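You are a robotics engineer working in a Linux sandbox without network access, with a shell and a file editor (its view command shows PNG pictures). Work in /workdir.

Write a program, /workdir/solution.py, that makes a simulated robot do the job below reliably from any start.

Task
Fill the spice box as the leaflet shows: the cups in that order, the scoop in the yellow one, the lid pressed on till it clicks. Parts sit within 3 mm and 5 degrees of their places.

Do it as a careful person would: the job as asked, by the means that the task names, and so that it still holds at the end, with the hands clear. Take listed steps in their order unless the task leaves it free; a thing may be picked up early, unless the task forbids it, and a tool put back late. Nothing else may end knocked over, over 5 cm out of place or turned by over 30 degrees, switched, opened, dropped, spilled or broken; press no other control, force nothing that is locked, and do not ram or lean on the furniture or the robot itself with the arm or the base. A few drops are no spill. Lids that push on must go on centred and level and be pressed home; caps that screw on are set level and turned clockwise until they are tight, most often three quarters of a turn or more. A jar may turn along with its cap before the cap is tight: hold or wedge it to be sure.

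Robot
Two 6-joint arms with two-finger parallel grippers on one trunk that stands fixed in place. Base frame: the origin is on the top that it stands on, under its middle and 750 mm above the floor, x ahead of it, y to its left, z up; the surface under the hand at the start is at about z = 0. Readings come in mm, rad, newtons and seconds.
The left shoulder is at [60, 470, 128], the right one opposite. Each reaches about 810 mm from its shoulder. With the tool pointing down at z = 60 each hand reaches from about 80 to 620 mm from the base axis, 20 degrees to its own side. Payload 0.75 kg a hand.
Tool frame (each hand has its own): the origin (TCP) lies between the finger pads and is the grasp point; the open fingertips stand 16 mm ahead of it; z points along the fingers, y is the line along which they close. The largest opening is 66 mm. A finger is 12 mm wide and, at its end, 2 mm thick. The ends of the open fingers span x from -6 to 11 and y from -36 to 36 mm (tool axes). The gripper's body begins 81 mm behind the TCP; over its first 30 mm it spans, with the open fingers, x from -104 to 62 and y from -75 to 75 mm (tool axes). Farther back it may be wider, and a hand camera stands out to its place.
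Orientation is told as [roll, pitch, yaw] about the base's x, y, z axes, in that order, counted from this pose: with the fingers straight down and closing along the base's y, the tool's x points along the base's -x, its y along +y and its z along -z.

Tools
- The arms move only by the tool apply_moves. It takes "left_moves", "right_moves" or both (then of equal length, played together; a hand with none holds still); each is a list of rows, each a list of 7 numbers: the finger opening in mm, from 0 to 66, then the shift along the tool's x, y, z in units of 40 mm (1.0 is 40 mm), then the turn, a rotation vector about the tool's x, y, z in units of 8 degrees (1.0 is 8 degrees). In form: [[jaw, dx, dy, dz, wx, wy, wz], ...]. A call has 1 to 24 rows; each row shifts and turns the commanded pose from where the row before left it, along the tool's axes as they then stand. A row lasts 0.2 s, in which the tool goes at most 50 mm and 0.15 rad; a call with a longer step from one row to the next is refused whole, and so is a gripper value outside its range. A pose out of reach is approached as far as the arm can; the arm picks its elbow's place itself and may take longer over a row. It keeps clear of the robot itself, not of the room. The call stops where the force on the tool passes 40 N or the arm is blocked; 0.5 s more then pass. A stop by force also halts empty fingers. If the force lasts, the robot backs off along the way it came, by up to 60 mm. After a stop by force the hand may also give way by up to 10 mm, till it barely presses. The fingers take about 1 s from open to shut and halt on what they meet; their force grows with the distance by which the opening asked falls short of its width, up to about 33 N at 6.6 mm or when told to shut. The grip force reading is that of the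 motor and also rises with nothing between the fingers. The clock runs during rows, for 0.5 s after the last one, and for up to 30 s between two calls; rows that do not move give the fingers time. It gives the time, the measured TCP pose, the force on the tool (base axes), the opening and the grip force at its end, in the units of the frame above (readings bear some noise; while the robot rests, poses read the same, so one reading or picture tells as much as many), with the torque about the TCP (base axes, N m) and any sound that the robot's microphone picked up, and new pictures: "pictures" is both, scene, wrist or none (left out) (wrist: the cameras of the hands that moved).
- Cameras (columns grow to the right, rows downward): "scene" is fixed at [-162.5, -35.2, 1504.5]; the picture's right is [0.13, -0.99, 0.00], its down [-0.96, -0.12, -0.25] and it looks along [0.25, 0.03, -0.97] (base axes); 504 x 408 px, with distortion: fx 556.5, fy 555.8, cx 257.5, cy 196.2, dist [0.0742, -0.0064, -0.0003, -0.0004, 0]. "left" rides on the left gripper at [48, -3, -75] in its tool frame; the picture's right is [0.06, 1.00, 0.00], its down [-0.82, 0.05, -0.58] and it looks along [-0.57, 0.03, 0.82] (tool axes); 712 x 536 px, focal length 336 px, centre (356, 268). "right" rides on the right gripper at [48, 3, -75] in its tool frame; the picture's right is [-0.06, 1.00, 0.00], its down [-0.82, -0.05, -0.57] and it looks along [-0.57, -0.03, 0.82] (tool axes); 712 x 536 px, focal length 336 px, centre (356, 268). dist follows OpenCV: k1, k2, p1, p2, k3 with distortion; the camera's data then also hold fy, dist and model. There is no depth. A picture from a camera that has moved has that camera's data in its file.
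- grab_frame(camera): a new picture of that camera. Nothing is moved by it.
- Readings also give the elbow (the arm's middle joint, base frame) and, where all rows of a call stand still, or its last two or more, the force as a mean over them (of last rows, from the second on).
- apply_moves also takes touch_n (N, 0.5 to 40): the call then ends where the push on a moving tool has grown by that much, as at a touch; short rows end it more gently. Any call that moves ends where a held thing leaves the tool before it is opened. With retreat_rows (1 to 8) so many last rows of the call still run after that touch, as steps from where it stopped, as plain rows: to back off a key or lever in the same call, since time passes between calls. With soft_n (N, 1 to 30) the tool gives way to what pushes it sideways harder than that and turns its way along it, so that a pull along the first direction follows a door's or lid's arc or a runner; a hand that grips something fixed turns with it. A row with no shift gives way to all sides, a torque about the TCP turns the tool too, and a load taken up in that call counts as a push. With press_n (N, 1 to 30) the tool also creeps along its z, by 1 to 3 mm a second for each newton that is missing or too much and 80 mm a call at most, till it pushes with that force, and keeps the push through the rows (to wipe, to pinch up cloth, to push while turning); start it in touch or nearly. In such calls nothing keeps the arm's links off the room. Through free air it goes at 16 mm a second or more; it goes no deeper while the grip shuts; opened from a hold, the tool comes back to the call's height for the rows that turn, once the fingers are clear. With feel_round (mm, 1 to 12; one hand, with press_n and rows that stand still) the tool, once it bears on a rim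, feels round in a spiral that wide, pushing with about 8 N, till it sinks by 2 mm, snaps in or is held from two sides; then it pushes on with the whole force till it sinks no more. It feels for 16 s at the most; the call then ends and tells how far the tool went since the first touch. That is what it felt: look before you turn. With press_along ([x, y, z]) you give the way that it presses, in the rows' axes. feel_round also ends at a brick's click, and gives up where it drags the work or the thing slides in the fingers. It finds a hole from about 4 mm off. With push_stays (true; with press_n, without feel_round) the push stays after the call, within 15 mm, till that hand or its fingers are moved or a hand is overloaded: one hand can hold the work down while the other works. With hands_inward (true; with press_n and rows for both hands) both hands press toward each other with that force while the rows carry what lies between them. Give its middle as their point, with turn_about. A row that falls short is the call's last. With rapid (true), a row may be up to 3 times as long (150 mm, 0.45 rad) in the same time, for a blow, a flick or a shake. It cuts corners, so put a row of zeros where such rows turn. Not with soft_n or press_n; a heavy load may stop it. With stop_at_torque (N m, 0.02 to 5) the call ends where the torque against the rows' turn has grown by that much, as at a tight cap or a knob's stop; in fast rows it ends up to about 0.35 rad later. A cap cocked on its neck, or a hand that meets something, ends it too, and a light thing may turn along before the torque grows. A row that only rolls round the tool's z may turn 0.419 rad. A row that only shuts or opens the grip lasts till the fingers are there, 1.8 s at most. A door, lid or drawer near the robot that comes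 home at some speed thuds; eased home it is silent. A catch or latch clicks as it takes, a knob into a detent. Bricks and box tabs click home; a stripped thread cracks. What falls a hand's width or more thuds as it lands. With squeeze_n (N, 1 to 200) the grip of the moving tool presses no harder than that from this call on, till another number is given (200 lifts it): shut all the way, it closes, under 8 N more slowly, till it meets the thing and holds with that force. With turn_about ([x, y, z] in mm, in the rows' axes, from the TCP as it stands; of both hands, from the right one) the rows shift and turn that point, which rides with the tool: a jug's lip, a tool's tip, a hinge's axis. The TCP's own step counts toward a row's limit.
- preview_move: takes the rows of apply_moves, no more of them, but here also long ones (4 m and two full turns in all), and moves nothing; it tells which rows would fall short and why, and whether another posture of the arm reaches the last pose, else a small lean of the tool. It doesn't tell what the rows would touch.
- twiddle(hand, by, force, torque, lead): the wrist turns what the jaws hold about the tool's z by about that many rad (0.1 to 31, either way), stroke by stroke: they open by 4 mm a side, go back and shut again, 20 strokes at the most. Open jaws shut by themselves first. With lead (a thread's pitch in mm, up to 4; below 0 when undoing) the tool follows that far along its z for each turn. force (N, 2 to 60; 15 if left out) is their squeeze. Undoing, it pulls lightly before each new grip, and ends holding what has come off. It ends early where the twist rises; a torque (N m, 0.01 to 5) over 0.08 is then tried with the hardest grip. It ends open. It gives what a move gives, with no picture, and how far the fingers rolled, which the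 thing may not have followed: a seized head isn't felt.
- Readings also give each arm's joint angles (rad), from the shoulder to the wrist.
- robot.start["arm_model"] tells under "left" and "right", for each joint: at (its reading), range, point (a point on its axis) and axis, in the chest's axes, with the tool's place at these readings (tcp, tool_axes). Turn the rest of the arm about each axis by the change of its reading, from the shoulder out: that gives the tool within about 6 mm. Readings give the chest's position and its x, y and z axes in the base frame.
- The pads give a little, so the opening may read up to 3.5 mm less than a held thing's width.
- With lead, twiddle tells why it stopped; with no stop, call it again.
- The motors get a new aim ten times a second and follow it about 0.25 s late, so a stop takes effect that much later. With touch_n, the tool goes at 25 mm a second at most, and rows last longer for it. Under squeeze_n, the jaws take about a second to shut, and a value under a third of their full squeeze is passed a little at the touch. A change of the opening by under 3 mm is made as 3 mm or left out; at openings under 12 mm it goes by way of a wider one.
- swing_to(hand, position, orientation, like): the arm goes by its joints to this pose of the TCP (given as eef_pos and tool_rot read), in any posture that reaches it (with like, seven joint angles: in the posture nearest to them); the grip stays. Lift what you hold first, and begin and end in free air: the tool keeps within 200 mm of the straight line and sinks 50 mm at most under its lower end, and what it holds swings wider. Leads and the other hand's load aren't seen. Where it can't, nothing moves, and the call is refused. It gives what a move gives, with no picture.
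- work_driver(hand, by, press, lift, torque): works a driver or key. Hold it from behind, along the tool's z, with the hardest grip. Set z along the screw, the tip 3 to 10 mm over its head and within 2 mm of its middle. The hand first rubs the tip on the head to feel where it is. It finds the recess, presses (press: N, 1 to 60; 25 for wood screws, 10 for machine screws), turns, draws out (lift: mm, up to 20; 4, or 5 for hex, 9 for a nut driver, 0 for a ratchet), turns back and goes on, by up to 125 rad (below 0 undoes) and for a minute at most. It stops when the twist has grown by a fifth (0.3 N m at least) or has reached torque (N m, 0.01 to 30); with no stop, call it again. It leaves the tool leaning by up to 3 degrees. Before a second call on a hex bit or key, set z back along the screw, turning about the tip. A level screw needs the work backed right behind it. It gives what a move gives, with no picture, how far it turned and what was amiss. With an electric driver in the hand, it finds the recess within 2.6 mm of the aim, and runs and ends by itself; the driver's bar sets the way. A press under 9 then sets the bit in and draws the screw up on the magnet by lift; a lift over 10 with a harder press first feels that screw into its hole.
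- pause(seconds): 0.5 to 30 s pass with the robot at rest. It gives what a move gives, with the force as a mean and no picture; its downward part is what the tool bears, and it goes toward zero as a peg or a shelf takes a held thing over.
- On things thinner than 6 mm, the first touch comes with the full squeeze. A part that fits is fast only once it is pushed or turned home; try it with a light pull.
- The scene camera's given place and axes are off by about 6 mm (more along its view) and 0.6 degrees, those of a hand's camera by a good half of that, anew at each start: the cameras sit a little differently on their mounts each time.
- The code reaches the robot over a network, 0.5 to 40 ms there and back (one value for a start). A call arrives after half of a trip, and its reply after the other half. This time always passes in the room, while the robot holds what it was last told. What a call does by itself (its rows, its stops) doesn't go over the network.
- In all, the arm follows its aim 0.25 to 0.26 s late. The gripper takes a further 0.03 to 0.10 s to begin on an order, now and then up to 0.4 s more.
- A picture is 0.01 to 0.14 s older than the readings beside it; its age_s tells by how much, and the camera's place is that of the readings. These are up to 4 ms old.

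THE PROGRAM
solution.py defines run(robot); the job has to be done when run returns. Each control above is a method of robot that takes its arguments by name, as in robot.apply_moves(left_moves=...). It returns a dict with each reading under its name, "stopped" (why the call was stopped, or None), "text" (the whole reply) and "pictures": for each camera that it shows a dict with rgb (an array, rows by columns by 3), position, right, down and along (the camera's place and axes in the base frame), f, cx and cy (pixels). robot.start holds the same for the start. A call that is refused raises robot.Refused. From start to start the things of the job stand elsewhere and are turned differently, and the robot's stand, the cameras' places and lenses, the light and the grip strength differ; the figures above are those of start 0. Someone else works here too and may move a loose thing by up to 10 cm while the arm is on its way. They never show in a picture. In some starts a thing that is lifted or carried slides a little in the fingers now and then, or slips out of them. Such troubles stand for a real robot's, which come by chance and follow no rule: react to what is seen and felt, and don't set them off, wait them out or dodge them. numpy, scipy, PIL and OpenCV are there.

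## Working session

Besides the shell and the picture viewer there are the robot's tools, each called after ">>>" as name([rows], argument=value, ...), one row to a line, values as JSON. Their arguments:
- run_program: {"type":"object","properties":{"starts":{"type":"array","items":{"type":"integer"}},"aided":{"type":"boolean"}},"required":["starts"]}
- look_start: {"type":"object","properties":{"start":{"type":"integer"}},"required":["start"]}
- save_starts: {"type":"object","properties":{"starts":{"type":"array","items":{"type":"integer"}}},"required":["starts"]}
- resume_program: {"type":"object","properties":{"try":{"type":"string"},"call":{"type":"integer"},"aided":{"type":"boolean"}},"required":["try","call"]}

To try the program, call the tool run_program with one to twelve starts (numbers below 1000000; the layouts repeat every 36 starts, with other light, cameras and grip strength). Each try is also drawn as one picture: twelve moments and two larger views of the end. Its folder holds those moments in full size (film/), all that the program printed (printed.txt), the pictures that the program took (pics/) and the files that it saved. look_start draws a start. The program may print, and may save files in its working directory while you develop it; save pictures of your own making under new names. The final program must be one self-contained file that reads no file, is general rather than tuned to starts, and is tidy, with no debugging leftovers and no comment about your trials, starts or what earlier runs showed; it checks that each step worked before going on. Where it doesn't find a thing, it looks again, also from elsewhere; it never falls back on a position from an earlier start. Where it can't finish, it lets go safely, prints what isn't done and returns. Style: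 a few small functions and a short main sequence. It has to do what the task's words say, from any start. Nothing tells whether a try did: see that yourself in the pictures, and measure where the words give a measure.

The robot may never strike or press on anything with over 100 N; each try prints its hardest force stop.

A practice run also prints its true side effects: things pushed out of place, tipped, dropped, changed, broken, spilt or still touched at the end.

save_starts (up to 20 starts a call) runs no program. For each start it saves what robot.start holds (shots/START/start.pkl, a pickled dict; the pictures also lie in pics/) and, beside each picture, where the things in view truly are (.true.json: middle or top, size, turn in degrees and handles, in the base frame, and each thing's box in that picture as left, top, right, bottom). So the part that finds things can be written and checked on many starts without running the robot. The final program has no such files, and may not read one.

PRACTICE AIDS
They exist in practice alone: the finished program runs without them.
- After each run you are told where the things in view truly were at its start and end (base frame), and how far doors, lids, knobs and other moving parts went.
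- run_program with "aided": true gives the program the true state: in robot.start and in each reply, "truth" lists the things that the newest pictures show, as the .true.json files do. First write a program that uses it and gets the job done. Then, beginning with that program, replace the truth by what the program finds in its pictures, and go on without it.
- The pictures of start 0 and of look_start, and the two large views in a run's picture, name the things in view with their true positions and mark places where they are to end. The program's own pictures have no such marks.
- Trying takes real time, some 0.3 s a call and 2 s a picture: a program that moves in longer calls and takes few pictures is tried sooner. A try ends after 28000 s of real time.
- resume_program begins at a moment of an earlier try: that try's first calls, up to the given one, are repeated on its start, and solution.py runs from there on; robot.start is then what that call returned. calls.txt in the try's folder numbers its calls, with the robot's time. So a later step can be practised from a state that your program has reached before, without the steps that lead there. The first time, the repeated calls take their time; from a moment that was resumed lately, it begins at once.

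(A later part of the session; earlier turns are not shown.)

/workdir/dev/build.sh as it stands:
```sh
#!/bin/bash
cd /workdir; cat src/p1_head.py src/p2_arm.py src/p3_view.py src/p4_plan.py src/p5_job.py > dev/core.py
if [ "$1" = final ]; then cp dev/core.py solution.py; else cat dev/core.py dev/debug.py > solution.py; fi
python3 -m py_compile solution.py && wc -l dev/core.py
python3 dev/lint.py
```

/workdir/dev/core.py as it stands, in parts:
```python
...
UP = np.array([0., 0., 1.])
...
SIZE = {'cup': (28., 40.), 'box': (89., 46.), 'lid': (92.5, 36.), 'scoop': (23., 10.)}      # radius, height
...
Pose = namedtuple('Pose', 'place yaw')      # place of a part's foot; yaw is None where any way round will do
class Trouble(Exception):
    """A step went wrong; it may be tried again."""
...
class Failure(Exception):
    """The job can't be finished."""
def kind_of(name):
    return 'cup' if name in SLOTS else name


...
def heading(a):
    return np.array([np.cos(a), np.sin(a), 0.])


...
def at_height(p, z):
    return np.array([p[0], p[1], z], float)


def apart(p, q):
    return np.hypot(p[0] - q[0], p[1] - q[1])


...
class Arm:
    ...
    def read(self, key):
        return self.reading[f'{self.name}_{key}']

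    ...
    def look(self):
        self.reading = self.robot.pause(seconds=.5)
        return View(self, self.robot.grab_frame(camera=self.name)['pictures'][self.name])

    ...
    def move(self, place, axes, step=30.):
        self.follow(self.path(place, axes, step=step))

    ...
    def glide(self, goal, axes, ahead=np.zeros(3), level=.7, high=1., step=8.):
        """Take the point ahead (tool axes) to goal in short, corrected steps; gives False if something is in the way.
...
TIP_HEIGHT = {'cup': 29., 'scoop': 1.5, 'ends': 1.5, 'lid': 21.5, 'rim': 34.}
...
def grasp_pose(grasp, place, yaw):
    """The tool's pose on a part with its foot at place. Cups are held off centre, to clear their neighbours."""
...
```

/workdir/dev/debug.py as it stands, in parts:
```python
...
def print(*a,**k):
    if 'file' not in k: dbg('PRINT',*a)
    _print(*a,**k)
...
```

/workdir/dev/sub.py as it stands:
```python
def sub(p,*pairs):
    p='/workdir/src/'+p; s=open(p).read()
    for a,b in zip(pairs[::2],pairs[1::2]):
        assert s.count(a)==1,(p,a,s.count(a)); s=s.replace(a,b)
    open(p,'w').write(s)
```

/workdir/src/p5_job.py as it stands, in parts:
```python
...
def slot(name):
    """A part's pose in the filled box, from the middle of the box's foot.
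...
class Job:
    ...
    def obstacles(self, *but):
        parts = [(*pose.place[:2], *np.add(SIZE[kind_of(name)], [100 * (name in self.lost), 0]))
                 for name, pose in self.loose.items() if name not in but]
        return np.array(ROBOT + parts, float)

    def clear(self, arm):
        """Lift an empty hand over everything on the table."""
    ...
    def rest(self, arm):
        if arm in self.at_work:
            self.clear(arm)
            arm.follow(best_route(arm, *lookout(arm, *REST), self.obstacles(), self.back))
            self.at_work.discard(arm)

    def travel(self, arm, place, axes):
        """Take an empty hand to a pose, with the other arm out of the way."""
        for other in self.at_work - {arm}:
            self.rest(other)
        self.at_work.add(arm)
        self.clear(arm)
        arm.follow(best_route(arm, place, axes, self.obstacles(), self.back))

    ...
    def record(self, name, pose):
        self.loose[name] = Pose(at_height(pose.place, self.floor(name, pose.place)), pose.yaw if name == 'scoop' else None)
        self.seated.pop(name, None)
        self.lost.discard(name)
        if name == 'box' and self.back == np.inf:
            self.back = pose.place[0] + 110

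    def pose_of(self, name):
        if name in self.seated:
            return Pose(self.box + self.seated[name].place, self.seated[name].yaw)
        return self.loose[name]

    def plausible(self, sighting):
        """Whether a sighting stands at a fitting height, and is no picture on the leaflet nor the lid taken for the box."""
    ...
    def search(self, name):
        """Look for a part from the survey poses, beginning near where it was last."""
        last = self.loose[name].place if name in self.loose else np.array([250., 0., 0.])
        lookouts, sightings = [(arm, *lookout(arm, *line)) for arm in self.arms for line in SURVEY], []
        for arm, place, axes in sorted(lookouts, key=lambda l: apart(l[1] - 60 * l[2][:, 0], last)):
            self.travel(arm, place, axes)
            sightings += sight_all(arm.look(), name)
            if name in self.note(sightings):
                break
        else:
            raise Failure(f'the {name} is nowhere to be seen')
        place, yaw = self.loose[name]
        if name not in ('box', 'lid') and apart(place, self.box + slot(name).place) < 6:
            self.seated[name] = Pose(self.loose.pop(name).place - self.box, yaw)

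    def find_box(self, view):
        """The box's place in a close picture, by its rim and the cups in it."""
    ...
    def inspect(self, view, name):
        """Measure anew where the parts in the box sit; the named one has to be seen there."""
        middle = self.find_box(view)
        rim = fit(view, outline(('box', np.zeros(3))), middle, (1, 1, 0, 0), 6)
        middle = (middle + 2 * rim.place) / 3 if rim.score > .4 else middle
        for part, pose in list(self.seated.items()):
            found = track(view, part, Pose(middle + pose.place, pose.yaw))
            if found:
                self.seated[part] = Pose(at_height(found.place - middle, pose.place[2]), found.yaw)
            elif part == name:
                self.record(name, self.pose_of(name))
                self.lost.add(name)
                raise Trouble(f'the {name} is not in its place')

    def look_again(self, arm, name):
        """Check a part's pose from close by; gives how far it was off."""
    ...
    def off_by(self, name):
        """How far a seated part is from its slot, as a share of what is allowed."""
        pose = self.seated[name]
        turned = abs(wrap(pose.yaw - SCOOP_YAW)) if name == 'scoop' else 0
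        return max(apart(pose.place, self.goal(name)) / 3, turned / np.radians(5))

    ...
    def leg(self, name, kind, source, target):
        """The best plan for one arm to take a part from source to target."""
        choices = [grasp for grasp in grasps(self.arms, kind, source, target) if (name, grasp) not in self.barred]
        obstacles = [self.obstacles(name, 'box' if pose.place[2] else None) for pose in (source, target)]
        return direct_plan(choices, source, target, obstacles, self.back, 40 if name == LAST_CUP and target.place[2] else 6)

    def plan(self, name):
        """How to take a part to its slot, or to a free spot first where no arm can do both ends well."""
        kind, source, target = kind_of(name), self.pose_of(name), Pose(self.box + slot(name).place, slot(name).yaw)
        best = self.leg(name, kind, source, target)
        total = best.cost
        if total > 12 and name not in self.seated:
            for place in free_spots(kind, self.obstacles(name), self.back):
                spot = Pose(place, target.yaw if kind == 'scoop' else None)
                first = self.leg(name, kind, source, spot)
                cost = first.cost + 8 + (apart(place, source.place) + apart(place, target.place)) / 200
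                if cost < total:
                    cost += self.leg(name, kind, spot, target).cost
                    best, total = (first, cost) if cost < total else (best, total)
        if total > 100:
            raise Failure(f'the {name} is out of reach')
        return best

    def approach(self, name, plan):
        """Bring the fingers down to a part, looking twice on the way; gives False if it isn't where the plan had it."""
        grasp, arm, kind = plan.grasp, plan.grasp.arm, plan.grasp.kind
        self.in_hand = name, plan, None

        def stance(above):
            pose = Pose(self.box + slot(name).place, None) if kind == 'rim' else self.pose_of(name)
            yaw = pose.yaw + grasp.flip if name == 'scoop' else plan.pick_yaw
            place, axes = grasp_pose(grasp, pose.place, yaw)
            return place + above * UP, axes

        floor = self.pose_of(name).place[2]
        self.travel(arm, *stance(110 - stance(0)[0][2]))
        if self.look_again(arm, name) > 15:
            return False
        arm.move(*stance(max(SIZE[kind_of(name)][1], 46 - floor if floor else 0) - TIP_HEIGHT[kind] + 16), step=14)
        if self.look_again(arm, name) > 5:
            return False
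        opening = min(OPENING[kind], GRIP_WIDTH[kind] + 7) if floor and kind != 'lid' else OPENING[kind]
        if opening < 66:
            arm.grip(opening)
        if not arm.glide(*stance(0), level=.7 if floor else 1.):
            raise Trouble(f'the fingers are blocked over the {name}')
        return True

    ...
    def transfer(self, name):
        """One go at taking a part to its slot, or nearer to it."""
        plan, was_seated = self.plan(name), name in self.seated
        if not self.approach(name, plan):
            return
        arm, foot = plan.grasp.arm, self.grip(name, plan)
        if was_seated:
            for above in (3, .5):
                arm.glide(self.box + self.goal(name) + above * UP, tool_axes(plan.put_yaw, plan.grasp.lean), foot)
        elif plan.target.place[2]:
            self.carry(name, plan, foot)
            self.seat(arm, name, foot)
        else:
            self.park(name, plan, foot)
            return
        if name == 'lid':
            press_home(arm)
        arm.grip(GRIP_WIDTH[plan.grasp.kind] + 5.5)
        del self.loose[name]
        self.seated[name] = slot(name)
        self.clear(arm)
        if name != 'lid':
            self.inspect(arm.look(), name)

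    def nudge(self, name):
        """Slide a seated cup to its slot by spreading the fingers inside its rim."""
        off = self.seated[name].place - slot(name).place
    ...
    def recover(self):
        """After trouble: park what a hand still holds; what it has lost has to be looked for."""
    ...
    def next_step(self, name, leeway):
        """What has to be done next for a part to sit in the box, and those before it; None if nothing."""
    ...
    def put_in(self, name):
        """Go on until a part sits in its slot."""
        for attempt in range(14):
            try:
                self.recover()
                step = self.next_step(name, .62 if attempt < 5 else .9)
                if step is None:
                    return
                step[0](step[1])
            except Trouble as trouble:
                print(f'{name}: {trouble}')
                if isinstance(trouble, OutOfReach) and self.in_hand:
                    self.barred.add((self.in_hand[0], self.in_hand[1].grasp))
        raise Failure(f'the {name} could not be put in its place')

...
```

```bash
cd /workdir/dev; cp -r ../src src_v4; cat > e4.py <<'E'
from sub import sub
sub('p5_job.py',
'''        last = self.loose[name].place if name in self.loose else np.array([250., 0., 0.])
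''','''        if name in self.seated:
            self.loose[name] = self.pose_of(name)
            del self.seated[name]
        last = self.loose[name].place if name in self.loose else np.array([250., 0., 0.])
''',
'''        place, yaw = self.loose[name]
        if name not in ('box', 'lid') and apart(place, self.box + slot(name).place) < 6:
            self.seated[name] = Pose(self.loose.pop(name).place - self.box, yaw)
''','''        pose = self.loose[name]
        if name not in ('box', 'lid') and apart(pose.place, self.box + slot(name).place) < 6:
            self.seated[name] = Pose(self.loose.pop(name).place - self.box, pose.yaw)
            self.hover(name, self.leg(name, kind_of(name), pose, pose))
''',
'''        middle = self.find_box(view)
        rim =''','''        self.lost.add(name)
        middle = self.find_box(view)
        rim =''',
'''        for part, pose in list(self.seated.items()):''','''        for part, pose in self.seated.items():''',
'''            elif part == name:
                self.record(name, self.pose_of(name))
                self.lost.add(name)
                raise Trouble(f'the {name} is not in its place')
''','''                self.lost.discard(part)
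        if name in self.lost:
            raise Trouble(f'the {name} is not in its place')
''',
'''        obstacles = [self.obstacles(name, 'box' if pose.place[2] else None) for pose in (source, target)]
''','''        obstacles = [self.obstacles(name, 'box' if pose.place[2] else None) for pose in (source, target)]
        if kind == 'cup' and source.place[2]:
            wall = [(*(self.box + 88 * heading(a))[:2], 1, SIZE['box'][1]) for a in np.radians(np.arange(0, 360, 4))]
            cups = [(*self.pose_of(part).place[:2], *SIZE['cup']) for part in self.seated if part != name]
            obstacles[0] = np.vstack([obstacles[0], *wall, *cups])
''',
'''    def approach(self, name, plan):
        """Bring the fingers down to a part, looking twice on the way; gives False if it isn't where the plan had it."""
        grasp, arm, kind = plan.grasp, plan.grasp.arm, plan.grasp.kind
        self.in_hand = name, plan, None

        def stance(above):
            pose = Pose(self.box + slot(name).place, None) if kind == 'rim' else self.pose_of(name)
            yaw = pose.yaw + grasp.flip if name == 'scoop' else plan.pick_yaw
            place, axes = grasp_pose(grasp, pose.place, yaw)
            return place + above * UP, axes

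        floor = self.pose_of(name).place[2]
        self.travel(arm, *stance(110 - stance(0)[0][2]))
        if self.look_again(arm, name) > 15:
            return False
        arm.move(*stance(max(SIZE[kind_of(name)][1], 46 - floor if floor else 0) - TIP_HEIGHT[kind] + 16), step=14)
        if self.look_again(arm, name) > 5:
            return False
''','''    def stance(self, name, plan, above=0.):
        """The tool's pose so far above its grasp on a part."""
        pose = Pose(self.box + slot(name).place, None) if plan.grasp.kind == 'rim' else self.pose_of(name)
        place, axes = grasp_pose(plan.grasp, pose.place, pose.yaw + plan.grasp.flip if name == 'scoop' else plan.pick_yaw)
        return place + above * UP, axes

    def hover(self, name, plan):
        """Go over a part and look at it; gives how far it was off."""
        place, axes = self.stance(name, plan)
        self.in_hand = name, plan, None
        self.travel(plan.grasp.arm, at_height(place, 110), axes)
        return self.look_again(plan.grasp.arm, name)

    def approach(self, name, plan):
        """Bring the fingers down to a part, looking twice on the way; gives False if it isn't where the plan had it."""
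        arm, kind, floor = plan.grasp.arm, plan.grasp.kind, self.pose_of(name).place[2]
        if self.hover(name, plan) > 15 or name in self.seated and self.off_by(name) < .5:
            return False
        top = max(SIZE[kind_of(name)][1], SIZE['box'][1] - floor if floor else 0)
        arm.move(*self.stance(name, plan, top - TIP_HEIGHT[kind] + 16), step=14)
        if self.look_again(arm, name) > 5:
            return False
''',
"arm.glide(*stance(0), level","arm.glide(*self.stance(name, plan), level",
'''        self.clear(arm)
        if name != 'lid':
            self.inspect(arm.look(), name)
''','''        if name != 'lid':
            self.lost.add(name)
            self.clear(arm)
            self.inspect(arm.look(), name)
''',
'''        for attempt in range(14):
            try:
                self.recover()
                step = self.next_step(name, .62 if attempt < 5 else .9)
                if step is None:
                    return
''','''        corrections = 0
        for _ in range(24):
            try:
                self.recover()
                step = self.next_step(name, np.clip(.4 + .1 * corrections, .62, 1))
                if step is None:
                    return
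                corrections += step[1] in self.seated
''')
E
python3 e4.py; ./build.sh; python3 - <<'E'
s=open('/workdir/dev/mock.py').read()
s=s.replace("s.t+=.5\n","""s.t+=.5
        if len(sys.argv)>4 and s.t>float(sys.argv[4]) and not hasattr(s,'moved'):
            s.moved=1; b=W['box'][0].copy(); d=np.array([-30.,35,0]); print('   mock: box moved at',s.t)
            for n in W:
                if apart(W[n][0],b)<80 and n not in [(x['held'] or [0])[0] for x in s.A.values()]: W[n][0]=W[n][0]+d
""",1)
open('/workdir/dev/mock.py','w').write(s)
E
python3 mock.py 22 2 .3; for t in 200 203 206 209 212 215 218 221 224 227; do python3 mock.py 2 1 0 $t | tr '\n' ';'; echo; done
```

```text
1142 dev/core.py
salt: the held thing left the tool
salt: the held thing left the tool
cumin: the held thing left the tool
mock 22 t 588 worst 0.7
   mock: box moved at 200.1999999999981;cardamom: the box is not where it was;mock 2 t 587 worst 0.7;
   mock: box moved at 203.499999999998;cardamom: the box is not where it was;mock 2 t 587 worst 0.7;
   mock: box moved at 206.7999999999979;cardamom: the box is not where it was;mock 2 t 587 worst 0.7;
   mock: box moved at 210.89999999999776;cardamom: the box is not where it was;mock 2 t 496 worst 0.5;
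   mock: box moved at 212.29999999999774;salt: the box is not where it was;mock 2 t 513 worst 0.6;
   mock: box moved at 216.69999999999754;salt: the box is not where it was;mock 2 t 513 worst 0.6;
   mock: box moved at 218.89999999999748;salt: the box is not where it was;mock 2 t 513 worst 0.6;
   mock: box moved at 221.0999999999974;salt: the box is not where it was;mock 2 t 513 worst 0.6;
   mock: box moved at 224.19999999999732;salt: the box is not where it was;mock 2 t 513 worst 0.6;
   mock: box moved at 230.799999999997;salt: the box is not where it was;mock 2 t 513 worst 0.6;
```

```bash
cd /workdir/dev; cat > e5.py <<'E'
from sub import sub
sub('p5_job.py',
'''        if total > 100:
            raise Failure(f'the {name} is out of reach')
        return best
''','''        return best
''',
'''        place, axes = self.stance(name, plan)
        self.in_hand''','''        if plan.cost > 100:
            raise Failure(f'the {name} is out of reach')
        place, axes = self.stance(name, plan)
        self.in_hand''')
E
python3 e5.py; ./build.sh; python3 mock.py 33 2 .3
```

```text
1142 dev/core.py
cumin: the held thing left the tool
lentil: the held thing left the tool
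lid: the held thing left the tool
mock 33 t 563 worst 1.3
```

>>> run_program(starts=[59,62,63,66,70,71,38,42,49,61,41,69], aided=true)

```text
start 59: the program ran to its end; ended at 657 s after 438 calls; force stops 0; side effects: none; picture: runs/022_start59/film.png
truly, at the start (base frame, mm): turmeric cup middle [165.0, 39.0, 20.0], turned -112.0 degrees; chilli cup middle [321.0, 222.0, 20.0], turned 92.0 degrees; salt cup middle [219.0, -385.0, 20.0], turned 83.0 degrees; cardamom cup middle [105.0, 129.0, 20.0], turned -173.0 degrees; lentil cup middle [331.0, 128.0, 20.0], turned -6.0 degrees; mustard cup middle [331.0, 318.0, 20.0], turned 82.0 degrees; cumin cup middle [186.0, 281.0, 20.0], turned 82.0 degrees; spice scoop middle [234.0, -188.0, 5.0], turned -150.0 degrees; spice box lid middle [472.0, -331.0, 18.0], turned 171.0 degrees; spice box middle [311.0, -25.0, 23.0], turned -90.0 degrees; spice box leaflet middle [559.0, 15.0, 133.0], turned -89.0 degrees; pan lid middle [570.0, 435.0, 106.0], turned -94.0 degrees; clear tub middle [570.0, 435.0, 50.0], turned -94.0 degrees; rice tin middle [231.0, -540.0, 23.0], turned -90.0 degrees; stew tin middle [361.0, -550.0, 23.0], turned -90.0 degrees
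truly, at the end (base frame, mm): turmeric cup middle [311.0, -25.0, 24.0], turned -158.0 degrees; chilli cup middle [368.0, -25.0, 24.0], turned -35.0 degrees; salt cup middle [338.0, -74.0, 24.0], turned -168.0 degrees; cardamom cup middle [282.0, -74.0, 24.0], turned -58.0 degrees; lentil cup middle [252.0, -26.0, 24.0], turned 39.0 degrees; mustard cup middle [281.0, 24.0, 24.0], turned 60.0 degrees; cumin cup middle [339.0, 24.0, 24.0], turned 31.0 degrees; spice scoop middle [310.0, -24.0, 36.0], turned -89.0 degrees; spice box lid middle [310.0, -25.0, 52.0], turned 51.0 degrees; pan lid middle [570.0, 435.0, 106.0], turned -94.0 degrees; stew tin middle [361.0, -550.0, 23.0], turned -90.0 degrees; clear tub middle [570.0, 435.0, 50.0], turned -94.0 degrees; rice tin middle [231.0, -540.0, 23.0], turned -90.0 degrees; tiffin lid middle [483.0, -605.0, 18.0], turned -90.0 degrees; dal tin middle [376.0, -680.0, 23.0], turned -90.0 degrees; tiffin carrier middle [237.0, -680.0, 70.0], turned -90.0 degrees
salt: stopped in row 7 (right hand): the held thing left the tool; the commanded pose is now the measured one

start 62: the program ran to its end; ended at 617 s after 404 calls; force stops 0; side effects: none; picture: runs/022_start62/film.png
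truly, at the start (base frame, mm): turmeric cup middle [163.0, -33.0, 20.0], turned -46.0 degrees; chilli cup middle [323.0, 364.0, 20.0], turned 155.0 degrees; salt cup middle [172.0, -125.0, 20.0], turned -90.0 degrees; cardamom cup middle [370.0, 202.0, 20.0], turned 56.0 degrees; lentil cup middle [141.0, 62.0, 20.0], turned -9.0 degrees; mustard cup middle [192.0, 208.0, 20.0], turned -154.0 degrees; cumin cup middle [13.0, 214.0, 20.0], turned -93.0 degrees; spice scoop middle [206.0, -316.0, 5.0], turned -39.0 degrees; spice box lid middle [370.0, -251.0, 18.0], turned -99.0 degrees; spice box middle [310.0, 25.0, 23.0], turned -90.0 degrees; spice box leaflet middle [584.0, 25.0, 133.0], turned -90.0 degrees; rice tin middle [231.0, -490.0, 23.0], turned -90.0 degrees; stew tin middle [361.0, -500.0, 23.0], turned -90.0 degrees; pan lid middle [570.0, 485.0, 106.0], turned -94.0 degrees
truly, at the end (base frame, mm): turmeric cup middle [311.0, 24.0, 24.0], turned -1.0 degrees; chilli cup middle [367.0, 24.0, 24.0], turned -1.0 degrees; salt cup middle [339.0, -25.0, 24.0], turned -37.0 degrees; cardamom cup middle [281.0, -24.0, 24.0], turned 170.0 degrees; lentil cup middle [253.0, 25.0, 24.0], turned 66.0 degrees; mustard cup middle [282.0, 75.0, 24.0], turned -132.0 degrees; cumin cup middle [340.0, 75.0, 24.0], turned 48.0 degrees; spice scoop middle [311.0, 24.0, 36.0], turned -91.0 degrees; spice box lid middle [311.0, 25.0, 52.0], turned -99.0 degrees; pan lid middle [570.0, 485.0, 106.0], turned -94.0 degrees; stew tin middle [361.0, -500.0, 23.0], turned -90.0 degrees; clear tub middle [570.0, 485.0, 50.0], turned -94.0 degrees; tiffin lid middle [483.0, -555.0, 18.0], turned -90.0 degrees; rice tin middle [231.0, -490.0, 23.0], turned -90.0 degrees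; dal tin middle [376.0, -630.0, 23.0], turned -90.0 degrees; tiffin carrier middle [237.0, -630.0, 70.0], turned -90.0 degrees

start 63: the program ran to its end; ended at 640 s after 420 calls; force stops 0; side effects: none; picture: runs/022_start63/film.png
truly, at the start (base frame, mm): turmeric cup middle [263.0, -269.0, 20.0], turned -115.0 degrees; chilli cup middle [323.0, 166.0, 20.0], turned -178.0 degrees; salt cup middle [116.0, -115.0, 20.0], turned 64.0 degrees; cardamom cup middle [163.0, 59.0, 20.0], turned -105.0 degrees; lentil cup middle [266.0, 307.0, 20.0], turned 160.0 degrees; mustard cup middle [229.0, 183.0, 20.0], turned -82.0 degrees; cumin cup middle [370.0, 252.0, 20.0], turned -151.0 degrees; spice scoop middle [256.0, -184.0, 5.0], turned 160.0 degrees; spice box lid middle [424.0, -365.0, 18.0], turned -82.0 degrees; spice box middle [311.0, -25.0, 23.0], turned -90.0 degrees; spice box leaflet middle [575.0, -19.0, 133.0], turned -92.0 degrees; stew tin middle [361.0, -550.0, 23.0], turned -90.0 degrees; rice tin middle [231.0, -540.0, 23.0], turned -90.0 degrees; pan lid middle [570.0, 435.0, 106.0], turned -94.0 degrees; clear tub middle [570.0, 435.0, 50.0], turned -94.0 degrees
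truly, at the end (base frame, mm): turmeric cup middle [310.0, -26.0, 24.0], turned -68.0 degrees; chilli cup middle [368.0, -25.0, 24.0], turned 72.0 degrees; salt cup middle [338.0, -75.0, 24.0], turned 118.0 degrees; cardamom cup middle [281.0, -74.0, 24.0], turned -112.0 degrees; lentil cup middle [252.0, -24.0, 24.0], turned -156.0 degrees; mustard cup middle [282.0, 24.0, 24.0], turned -75.0 degrees; cumin cup middle [339.0, 24.0, 24.0], turned 127.0 degrees; spice scoop middle [311.0, -25.0, 36.0], turned -90.0 degrees; spice box lid middle [310.0, -25.0, 52.0], turned 144.0 degrees; pan lid middle [570.0, 435.0, 106.0], turned -94.0 degrees; stew tin middle [361.0, -550.0, 23.0], turned -90.0 degrees; clear tub middle [570.0, 435.0, 50.0], turned -94.0 degrees; rice tin middle [231.0, -540.0, 23.0], turned -90.0 degrees; tiffin lid middle [483.0, -605.0, 18.0], turned -90.0 degrees; dal tin middle [376.0, -680.0, 23.0], turned -90.0 degrees; tiffin carrier middle [237.0, -680.0, 70.0], turned -90.0 degrees
turmeric: stopped in row 7 (right hand): the held thing left the tool; the commanded pose is now the measured one

start 66: the program ran to its end; ended at 618 s after 399 calls; force stops 0; side effects: none; picture: runs/022_start66/film.png
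truly, at the start (base frame, mm): turmeric cup middle [87.0, 81.0, 20.0], turned 14.0 degrees; chilli cup middle [119.0, 304.0, 20.0], turned -150.0 degrees; salt cup middle [134.0, -330.0, 20.0], turned 78.0 degrees; cardamom cup middle [236.0, 162.0, 20.0], turned 19.0 degrees; lentil cup middle [433.0, 154.0, 20.0], turned 110.0 degrees; mustard cup middle [265.0, 347.0, 20.0], turned -15.0 degrees; cumin cup middle [438.0, 267.0, 20.0], turned 120.0 degrees; spice scoop middle [415.0, -435.0, 5.0], turned -14.0 degrees; spice box lid middle [333.0, -259.0, 18.0], turned -87.0 degrees; spice box middle [310.0, -25.0, 23.0], turned -90.0 degrees; spice box leaflet middle [584.0, -25.0, 133.0], turned -90.0 degrees; stew tin middle [361.0, -550.0, 23.0], turned -90.0 degrees; rice tin middle [231.0, -540.0, 23.0], turned -90.0 degrees; pan lid middle [570.0, 435.0, 106.0], turned -94.0 degrees; clear tub middle [570.0, 435.0, 50.0], turned -94.0 degrees
truly, at the end (base frame, mm): turmeric cup middle [311.0, -25.0, 24.0], turned 29.0 degrees; chilli cup middle [368.0, -25.0, 24.0], turned 114.0 degrees; salt cup middle [339.0, -75.0, 24.0], turned 163.0 degrees; cardamom cup middle [283.0, -76.0, 24.0], turned 149.0 degrees; lentil cup middle [252.0, -25.0, 24.0], turned -71.0 degrees; mustard cup middle [282.0, 24.0, 24.0], turned -36.0 degrees; cumin cup middle [339.0, 24.0, 24.0], turned -171.0 degrees; spice scoop middle [311.0, -27.0, 36.0], turned -89.0 degrees; spice box lid middle [311.0, -25.0, 52.0], turned -57.0 degrees; pan lid middle [570.0, 435.0, 106.0], turned -94.0 degrees; stew tin middle [361.0, -550.0, 23.0], turned -90.0 degrees; clear tub middle [570.0, 435.0, 50.0], turned -94.0 degrees; rice tin middle [231.0, -540.0, 23.0], turned -90.0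 degrees; tiffin lid middle [483.0, -605.0, 18.0], turned -90.0 degrees; dal tin middle [376.0, -680.0, 23.0], turned -90.0 degrees

start 70: the program ran to its end; ended at 660 s after 436 calls; force stops 0; side effects: none; picture: runs/022_start70/film.png
truly, at the start (base frame, mm): turmeric cup middle [207.0, -279.0, 20.0], turned -123.0 degrees; chilli cup middle [362.0, 148.0, 20.0], turned -86.0 degrees; salt cup middle [126.0, 4.0, 20.0], turned 145.0 degrees; cardamom cup middle [187.0, 126.0, 20.0], turned 170.0 degrees; lentil cup middle [505.0, 288.0, 20.0], turned 24.0 degrees; mustard cup middle [80.0, 221.0, 20.0], turned -62.0 degrees; cumin cup middle [203.0, 329.0, 20.0], turned 31.0 degrees; spice scoop middle [127.0, -86.0, 5.0], turned -170.0 degrees; spice box lid middle [383.0, -242.0, 18.0], turned -89.0 degrees; spice box middle [310.0, -25.0, 23.0], turned -90.0 degrees; pan lid middle [570.0, 435.0, 106.0], turned -94.0 degrees; spice box leaflet middle [588.0, -33.0, 133.0], turned -90.0 degrees; clear tub middle [570.0, 435.0, 50.0], turned -94.0 degrees
truly, at the end (base frame, mm): turmeric cup middle [310.0, -26.0, 24.0], turned -123.0 degrees; chilli cup middle [366.0, -24.0, 24.0], turned -169.0 degrees; salt cup middle [339.0, -75.0, 24.0], turned -115.0 degrees; cardamom cup middle [282.0, -75.0, 24.0], turned -46.0 degrees; lentil cup middle [251.0, -27.0, 24.0], turned -156.0 degrees; mustard cup middle [280.0, 24.0, 24.0], turned -24.0 degrees; cumin cup middle [337.0, 26.0, 24.0], turned -35.0 degrees; spice scoop middle [310.0, -25.0, 36.0], turned -89.0 degrees; spice box lid middle [309.0, -25.0, 52.0], turned -103.0 degrees; pan lid middle [570.0, 435.0, 106.0], turned -94.0 degrees; stew tin middle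 [361.0, -550.0, 23.0], turned -90.0 degrees; clear tub middle [570.0, 435.0, 50.0], turned -94.0 degrees; tiffin lid middle [483.0, -605.0, 18.0], turned -90.0 degrees; rice tin middle [231.0, -540.0, 23.0], turned -90.0 degrees; dal tin middle [376.0, -680.0, 23.0], turned -90.0 degrees; tiffin carrier middle [237.0, -680.0, 70.0], turned -90.0 degrees

start 71: the program ran to its end; ended at 671 s after 435 calls; force stops 0; side effects: none; picture: runs/022_start71/film.png
truly, at the start (base frame, mm): turmeric cup middle [147.0, 5.0, 20.0], turned 0.0 degrees; chilli cup middle [326.0, 373.0, 20.0], turned 64.0 degrees; salt cup middle [126.0, -151.0, 20.0], turned 55.0 degrees; cardamom cup middle [408.0, 130.0, 20.0], turned -158.0 degrees; lentil cup middle [510.0, 236.0, 20.0], turned -71.0 degrees; mustard cup middle [273.0, 244.0, 20.0], turned -165.0 degrees; cumin cup middle [23.0, 112.0, 20.0], turned -98.0 degrees; spice scoop middle [368.0, -436.0, 5.0], turned 105.0 degrees; spice box lid middle [373.0, -245.0, 18.0], turned -90.0 degrees; spice box middle [310.0, -25.0, 23.0], turned -90.0 degrees; spice box leaflet middle [584.0, -25.0, 133.0], turned -90.0 degrees; pan lid middle [570.0, 435.0, 106.0], turned -94.0 degrees; clear tub middle [570.0, 435.0, 50.0], turned -94.0 degrees; rice tin middle [231.0, -540.0, 23.0], turned -90.0 degrees
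truly, at the end (base frame, mm): turmeric cup middle [311.0, -27.0, 24.0], turned -30.0 degrees; chilli cup middle [368.0, -25.0, 24.0], turned -107.0 degrees; salt cup middle [338.0, -75.0, 24.0], turned 110.0 degrees; cardamom cup middle [282.0, -75.0, 24.0], turned 62.0 degrees; lentil cup middle [252.0, -26.0, 24.0], turned 109.0 degrees; mustard cup middle [282.0, 24.0, 24.0], turned -172.0 degrees; cumin cup middle [339.0, 25.0, 24.0], turned 104.0 degrees; spice scoop middle [310.0, -27.0, 36.0], turned -90.0 degrees; spice box lid middle [310.0, -25.0, 52.0], turned -90.0 degrees; pan lid middle [570.0, 435.0, 106.0], turned -94.0 degrees; stew tin middle [361.0, -550.0, 23.0], turned -90.0 degrees; clear tub middle [570.0, 435.0, 50.0], turned -94.0 degrees; rice tin middle [231.0, -540.0, 23.0], turned -90.0 degrees; tiffin lid middle [483.0, -605.0, 18.0], turned -90.0 degrees; dal tin middle [376.0, -680.0, 23.0], turned -90.0 degrees; tiffin carrier middle [237.0, -680.0, 70.0], turned -90.0 degrees

start 38: the program ran to its end; ended at 656 s after 417 calls; force stops 0; side effects: none; picture: runs/022_start38/film.png
truly, at the start (base frame, mm): turmeric cup middle [146.0, 79.0, 20.0], turned -169.0 degrees; chilli cup middle [31.0, 259.0, 20.0], turned 179.0 degrees; salt cup middle [83.0, -259.0, 20.0], turned 42.0 degrees; cardamom cup middle [154.0, -56.0, 20.0], turned 115.0 degrees; lentil cup middle [124.0, 182.0, 20.0], turned -121.0 degrees; mustard cup middle [295.0, 223.0, 20.0], turned -33.0 degrees; cumin cup middle [406.0, 361.0, 20.0], turned -152.0 degrees; spice scoop middle [89.0, -140.0, 5.0], turned 2.0 degrees; spice box lid middle [360.0, -187.0, 18.0], turned -93.0 degrees; spice box middle [310.0, 25.0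, 23.0], turned -90.0 degrees; pan lid middle [570.0, 485.0, 106.0], turned -94.0 degrees; spice box leaflet middle [584.0, 25.0, 133.0], turned -90.0 degrees; clear tub middle [570.0, 485.0, 50.0], turned -94.0 degrees; stew tin middle [361.0, -500.0, 23.0], turned -90.0 degrees; rice tin middle [231.0, -490.0, 23.0], turned -90.0 degrees
truly, at the end (base frame, mm): turmeric cup middle [310.0, 23.0, 24.0], turned -158.0 degrees; chilli cup middle [367.0, 23.0, 24.0], turned 98.0 degrees; salt cup middle [338.0, -25.0, 24.0], turned -99.0 degrees; cardamom cup middle [281.0, -25.0, 24.0], turned 92.0 degrees; lentil cup middle [252.0, 25.0, 24.0], turned -46.0 degrees; mustard cup middle [281.0, 75.0, 24.0], turned -40.0 degrees; cumin cup middle [338.0, 73.0, 24.0], turned -98.0 degrees; spice scoop middle [310.0, 24.0, 36.0], turned -91.0 degrees; spice box lid middle [310.0, 24.0, 52.0], turned -78.0 degrees; pan lid middle [570.0, 485.0, 106.0], turned -94.0 degrees; stew tin middle [361.0, -500.0, 23.0], turned -90.0 degrees; clear tub middle [570.0, 485.0, 50.0], turned -94.0 degrees; tiffin lid middle [483.0, -555.0, 18.0], turned -90.0 degrees; rice tin middle [231.0, -490.0, 23.0], turned -90.0 degrees; dal tin middle [376.0, -630.0, 23.0], turned -90.0 degrees; tiffin carrier middle [237.0, -630.0, 70.0], turned -90.0 degrees
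cardamom: stopped in row 9 (right hand): the held thing left the tool; the commanded pose is now the measured one

start 42: the program ran to its end; ended at 650 s after 410 calls; force stops 0; side effects: none; picture: runs/022_start42/film.png
truly, at the start (base frame, mm): turmeric cup middle [370.0, -330.0, 20.0], turned -178.0 degrees; chilli cup middle [101.0, 197.0, 20.0], turned -168.0 degrees; salt cup middle [160.0, -101.0, 20.0], turned -7.0 degrees; cardamom cup middle [175.0, 372.0, 20.0], turned -92.0 degrees; lentil cup middle [320.0, 250.0, 20.0], turned 125.0 degrees; mustard cup middle [397.0, 404.0, 20.0], turned 37.0 degrees; cumin cup middle [84.0, 88.0, 20.0], turned -84.0 degrees; spice scoop middle [172.0, -322.0, 5.0], turned 105.0 degrees; spice box lid middle [386.0, -160.0, 18.0], turned -90.0 degrees; spice box middle [310.0, 75.0, 23.0], turned -90.0 degrees; spice box leaflet middle [584.0, 75.0, 133.0], turned -90.0 degrees; stew tin middle [361.0, -450.0, 23.0], turned -90.0 degrees; rice tin middle [231.0, -440.0, 23.0], turned -90.0 degrees; tiffin lid middle [483.0, -505.0, 18.0], turned -90.0 degrees; dal tin middle [376.0, -580.0, 23.0], turned -90.0 degrees; tiffin carrier middle [237.0, -580.0, 70.0], turned -90.0 degrees
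truly, at the end (base frame, mm): turmeric cup middle [308.0, 71.0, 24.0], turned -76.0 degrees; chilli cup middle [365.0, 72.0, 24.0], turned 95.0 degrees; salt cup middle [337.0, 21.0, 24.0], turned -130.0 degrees; cardamom cup middle [279.0, 21.0, 24.0], turned 23.0 degrees; lentil cup middle [251.0, 71.0, 24.0], turned 171.0 degrees; mustard cup middle [281.0, 120.0, 24.0], turned -14.0 degrees; cumin cup middle [338.0, 121.0, 24.0], turned 121.0 degrees; spice scoop middle [308.0, 71.0, 36.0], turned -90.0 degrees; spice box lid middle [309.0, 71.0, 52.0], turned 104.0 degrees; stew tin middle [361.0, -450.0, 23.0], turned -90.0 degrees; pan lid middle [570.0, 535.0, 106.0], turned -94.0 degrees; tiffin lid middle [483.0, -505.0, 18.0], turned -90.0 degrees; dal tin middle [376.0, -580.0, 23.0], turned -90.0 degrees; rice tin middle [231.0, -440.0, 23.0], turned -90.0 degrees; clear tub middle [570.0, 535.0, 50.0], turned -94.0 degrees; tiffin carrier middle [237.0, -580.0, 70.0], turned -90.0 degrees

start 49: the program ran to its end; ended at 939 s after 664 calls; force stops 24, the hardest at 55 N; side effects: none; picture: runs/022_start49/film.png
truly, at the start (base frame, mm): turmeric cup middle [160.0, -202.0, 20.0], turned 150.0 degrees; chilli cup middle [349.0, 259.0, 20.0], turned -141.0 degrees; salt cup middle [186.0, -295.0, 20.0], turned 109.0 degrees; cardamom cup middle [155.0, -7.0, 20.0], turned 56.0 degrees; lentil cup middle [476.0, 257.0, 20.0], turned 76.0 degrees; mustard cup middle [188.0, 331.0, 20.0], turned -82.0 degrees; cumin cup middle [162.0, 123.0, 20.0], turned -42.0 degrees; spice scoop middle [191.0, -457.0, 5.0], turned -20.0 degrees; spice box lid middle [342.0, -279.0, 18.0], turned -97.0 degrees; spice box middle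 [310.0, -25.0, 23.0], turned -90.0 degrees; spice box leaflet middle [584.0, -25.0, 133.0], turned -90.0 degrees; stew tin middle [361.0, -550.0, 23.0], turned -90.0 degrees; rice tin middle [231.0, -540.0, 23.0], turned -90.0 degrees; pan lid middle [570.0, 435.0, 106.0], turned -94.0 degrees
truly, at the end (base frame, mm): turmeric cup middle [312.0, -25.0, 24.0], turned 134.0 degrees; chilli cup middle [369.0, -25.0, 24.0], turned 121.0 degrees; salt cup middle [340.0, -74.0, 24.0], turned 178.0 degrees; cardamom cup middle [282.0, -74.0, 24.0], turned 79.0 degrees; lentil cup middle [253.0, -25.0, 24.0], turned -104.0 degrees; mustard cup middle [282.0, 25.0, 24.0], turned -85.0 degrees; cumin cup middle [341.0, 25.0, 24.0], turned -82.0 degrees; spice scoop middle [191.0, -457.0, 5.0], turned -20.0 degrees; spice box lid middle [342.0, -279.0, 18.0], turned -97.0 degrees; pan lid middle [570.0, 435.0, 106.0], turned -94.0 degrees; stew tin middle [361.0, -550.0, 23.0], turned -90.0 degrees; clear tub middle [570.0, 435.0, 50.0], turned -94.0 degrees; rice tin middle [257.0, -530.0, 23.0], turned -97.0 degrees; tiffin lid middle [483.0, -605.0, 18.0], turned -90.0 degrees; dal tin middle [376.0, -680.0, 23.0], turned -90.0 degrees; tiffin carrier middle [237.0, -680.0, 70.0], turned -90.0 degrees
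adings are from after the stop); the commanded pose is now the measured one
scoop: stopped in row 3 (right hand): the force on the tool passed its limit at 40 N (the readings are from after the stop); the commanded pose is now the measured one
scoop: stopped in row 3 (right hand): the force on the tool passed its limit at 40 N (the readings are from after the stop); the commanded pose is now the measured one
scoop: stopped in row 2 (right hand): the force on the tool passed its limit at 42 N (the readings are from after the stop); the commanded pose is now the measured one
scoop: stopped in row 2 (right hand): the force on the tool passed its limit at 49 N (the readings are from after the stop); the commanded pose is now the measured one
scoop: stopped in row 3 (right hand): the force on the tool passed its limit at 40 N (the readings are from after the stop); the commanded pose is now the measured one
scoop: stopped in row 2 (right hand): the force on the tool passed its limit at 53 N (the readings are from after the stop); the commanded pose is now the measured one
scoop: stopped in row 2 (right hand): the force on the tool passed its limit at 55 N (the readings are from after the stop); the commanded pose is now the measured one
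scoop: stopped in row 2 (right hand): the force on the tool passed its limit at 46 N (the readings are from after the stop); the commanded pose is now the measured one
scoop: stopped in row 3 (right hand): the force on the tool passed its limit at 54 N (the readings are from after the stop); the commanded pose is now the measured one
scoop: stopped in row 3 (right hand): the force on the tool passed its limit at 53 N (the readings are from after the stop); the commanded pose is now the measured one
scoop: stopped in row 3 (right hand): the force on the tool passed its limit at 48 N (the readings are from after the stop); the commanded pose is now the measured one
scoop: stopped in row 3 (right hand): the force on the tool passed its limit at 55 N (the readings are from after the stop); the commanded pose is now the measured one
scoop: stopped in row 3 (right hand): the force on the tool passed its limit at 47 N (the readings are from after the stop); the commanded pose is now the measured one
scoop: stopped in row 3 (right hand): the force on the tool passed its limit at 48 N (the readings are from after the stop); the commanded pose is now the measured one
Stopped: the scoop could not be put in its place. Not done: scoop, lid.

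start 61: the program ran to its end; ended at 651 s after 435 calls; force stops 0; side effects: none; picture: runs/022_start61/film.png
truly, at the start (base frame, mm): turmeric cup middle [41.0, -298.0, 20.0], turned 112.0 degrees; chilli cup middle [365.0, 173.0, 20.0], turned 75.0 degrees; salt cup middle [155.0, -214.0, 20.0], turned 98.0 degrees; cardamom cup middle [272.0, 168.0, 20.0], turned -47.0 degrees; lentil cup middle [221.0, 326.0, 20.0], turned 163.0 degrees; mustard cup middle [527.0, 282.0, 20.0], turned 143.0 degrees; cumin cup middle [150.0, -109.0, 20.0], turned -79.0 degrees; spice scoop middle [313.0, -429.0, 5.0], turned -8.0 degrees; spice box lid middle [366.0, -259.0, 18.0], turned -85.0 degrees; pan lid middle [570.0, 435.0, 106.0], turned -94.0 degrees; clear tub middle [570.0, 435.0, 50.0], turned -94.0 degrees; stew tin middle [361.0, -550.0, 23.0], turned -90.0 degrees; rice tin middle [231.0, -540.0, 23.0], turned -90.0 degrees; tiffin lid middle [483.0, -605.0, 18.0], turned -90.0 degrees; dal tin middle [376.0, -680.0, 23.0], turned -90.0 degrees; tiffin carrier middle [237.0, -680.0, 70.0], turned -90.0 degrees
truly, at the end (base frame, mm): turmeric cup middle [309.0, -26.0, 24.0], turned 6.0 degrees; chilli cup middle [367.0, -26.0, 24.0], turned -5.0 degrees; salt cup middle [338.0, -75.0, 24.0], turned 153.0 degrees; cardamom cup middle [282.0, -75.0, 24.0], turned 83.0 degrees; lentil cup middle [252.0, -26.0, 24.0], turned -107.0 degrees; mustard cup middle [282.0, 24.0, 24.0], turned -88.0 degrees; cumin cup middle [339.0, 24.0, 24.0], turned 35.0 degrees; spice scoop middle [310.0, -25.0, 36.0], turned -90.0 degrees; spice box lid middle [310.0, -26.0, 52.0], turned -40.0 degrees; pan lid middle [570.0, 435.0, 106.0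], turned -94.0 degrees; stew tin middle [361.0, -550.0, 23.0], turned -90.0 degrees; clear tub middle [570.0, 435.0, 50.0], turned -94.0 degrees; rice tin middle [231.0, -540.0, 23.0], turned -90.0 degrees; tiffin lid middle [483.0, -605.0, 18.0], turned -90.0 degrees; dal tin middle [376.0, -680.0, 23.0], turned -90.0 degrees; tiffin carrier middle [237.0, -680.0, 70.0], turned -90.0 degrees

start 41: the program ran to its end; ended at 722 s after 499 calls; force stops 0; side effects: none; picture: runs/022_start41/film.png
truly, at the start (base frame, mm): turmeric cup middle [292.0, 143.0, 20.0], turned 77.0 degrees; chilli cup middle [188.0, 292.0, 20.0], turned -130.0 degrees; salt cup middle [49.0, -324.0, 20.0], turned 24.0 degrees; cardamom cup middle [197.0, 155.0, 20.0], turned -175.0 degrees; lentil cup middle [394.0, 140.0, 20.0], turned 154.0 degrees; mustard cup middle [161.0, 74.0, 20.0], turned 105.0 degrees; cumin cup middle [433.0, 248.0, 20.0], turned 54.0 degrees; spice scoop middle [211.0, -173.0, 5.0], turned -102.0 degrees; spice box lid middle [365.0, -282.0, 18.0], turned -88.0 degrees; spice box middle [311.0, -25.0, 23.0], turned -90.0 degrees; spice box leaflet middle [584.0, -25.0, 133.0], turned -90.0 degrees; pan lid middle [570.0, 435.0, 106.0], turned -94.0 degrees; clear tub middle [570.0, 435.0, 50.0], turned -94.0 degrees; rice tin middle [231.0, -540.0, 23.0], turned -90.0 degrees; stew tin middle [361.0, -550.0, 23.0], turned -90.0 degrees
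truly, at the end (base frame, mm): turmeric cup middle [312.0, -27.0, 24.0], turned 76.0 degrees; chilli cup middle [367.0, -25.0, 24.0], turned 119.0 degrees; salt cup middle [340.0, -76.0, 24.0], turned 62.0 degrees; cardamom cup middle [283.0, -77.0, 24.0], turned -30.0 degrees; lentil cup middle [252.0, -27.0, 24.0], turned -57.0 degrees; mustard cup middle [281.0, 23.0, 24.0], turned 129.0 degrees; cumin cup middle [338.0, 24.0, 24.0], turned 123.0 degrees; spice scoop middle [308.0, -26.0, 36.0], turned -90.0 degrees; spice box lid middle [310.0, -26.0, 52.0], turned -42.0 degrees; pan lid middle [570.0, 435.0, 106.0], turned -94.0 degrees; stew tin middle [361.0, -550.0, 23.0], turned -90.0 degrees; clear tub middle [570.0, 435.0, 50.0], turned -94.0 degrees; rice tin middle [231.0, -540.0, 23.0], turned -90.0 degrees; tiffin lid middle [483.0, -605.0, 18.0], turned -90.0 degrees; dal tin middle [376.0, -680.0, 23.0], turned -90.0 degrees; tiffin carrier middle [237.0, -680.0, 70.0], turned -90.0 degrees

start 69: the program ran to its end; ended at 682 s after 439 calls; force stops 0; side effects: none; picture: runs/022_start69/film.png
truly, at the start (base frame, mm): turmeric cup middle [97.0, 116.0, 20.0], turned 142.0 degrees; chilli cup middle [331.0, 229.0, 20.0], turned 41.0 degrees; salt cup middle [87.0, -333.0, 20.0], turned -13.0 degrees; cardamom cup middle [285.0, 335.0, 20.0], turned -119.0 degrees; lentil cup middle [184.0, 282.0, 20.0], turned 177.0 degrees; mustard cup middle [207.0, 434.0, 20.0], turned 173.0 degrees; cumin cup middle [381.0, 349.0, 20.0], turned -42.0 degrees; spice scoop middle [179.0, -70.0, 5.0], turned -138.0 degrees; spice box lid middle [353.0, -253.0, 18.0], turned 105.0 degrees; spice box middle [310.0, 75.0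, 23.0], turned -90.0 degrees; spice box leaflet middle [584.0, 75.0, 133.0], turned -90.0 degrees; pan lid middle [570.0, 535.0, 106.0], turned -94.0 degrees; stew tin middle [361.0, -450.0, 23.0], turned -90.0 degrees; clear tub middle [570.0, 535.0, 50.0], turned -94.0 degrees; rice tin middle [231.0, -440.0, 23.0], turned -90.0 degrees
truly, at the end (base frame, mm): turmeric cup middle [309.0, 72.0, 24.0], turned 143.0 degrees; chilli cup middle [368.0, 71.0, 24.0], turned -86.0 degrees; salt cup middle [339.0, 22.0, 24.0], turned 177.0 degrees; cardamom cup middle [281.0, 23.0, 24.0], turned -21.0 degrees; lentil cup middle [253.0, 71.0, 24.0], turned -122.0 degrees; mustard cup middle [280.0, 121.0, 24.0], turned 136.0 degrees; cumin cup middle [339.0, 121.0, 24.0], turned -152.0 degrees; spice scoop middle [309.0, 73.0, 36.0], turned -91.0 degrees; spice box lid middle [309.0, 72.0, 52.0], turned -60.0 degrees; stew tin middle [361.0, -450.0, 23.0], turned -90.0 degrees; pan lid middle [570.0, 535.0, 106.0], turned -94.0 degrees; tiffin lid middle [483.0, -505.0, 18.0], turned -90.0 degrees; dal tin middle [376.0, -580.0, 23.0], turned -90.0 degrees; rice tin middle [231.0, -440.0, 23.0], turned -90.0 degrees; clear tub middle [570.0, 535.0, 50.0], turned -94.0 degrees; tiffin carrier middle [237.0, -580.0, 70.0], turned -90.0 degrees
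```

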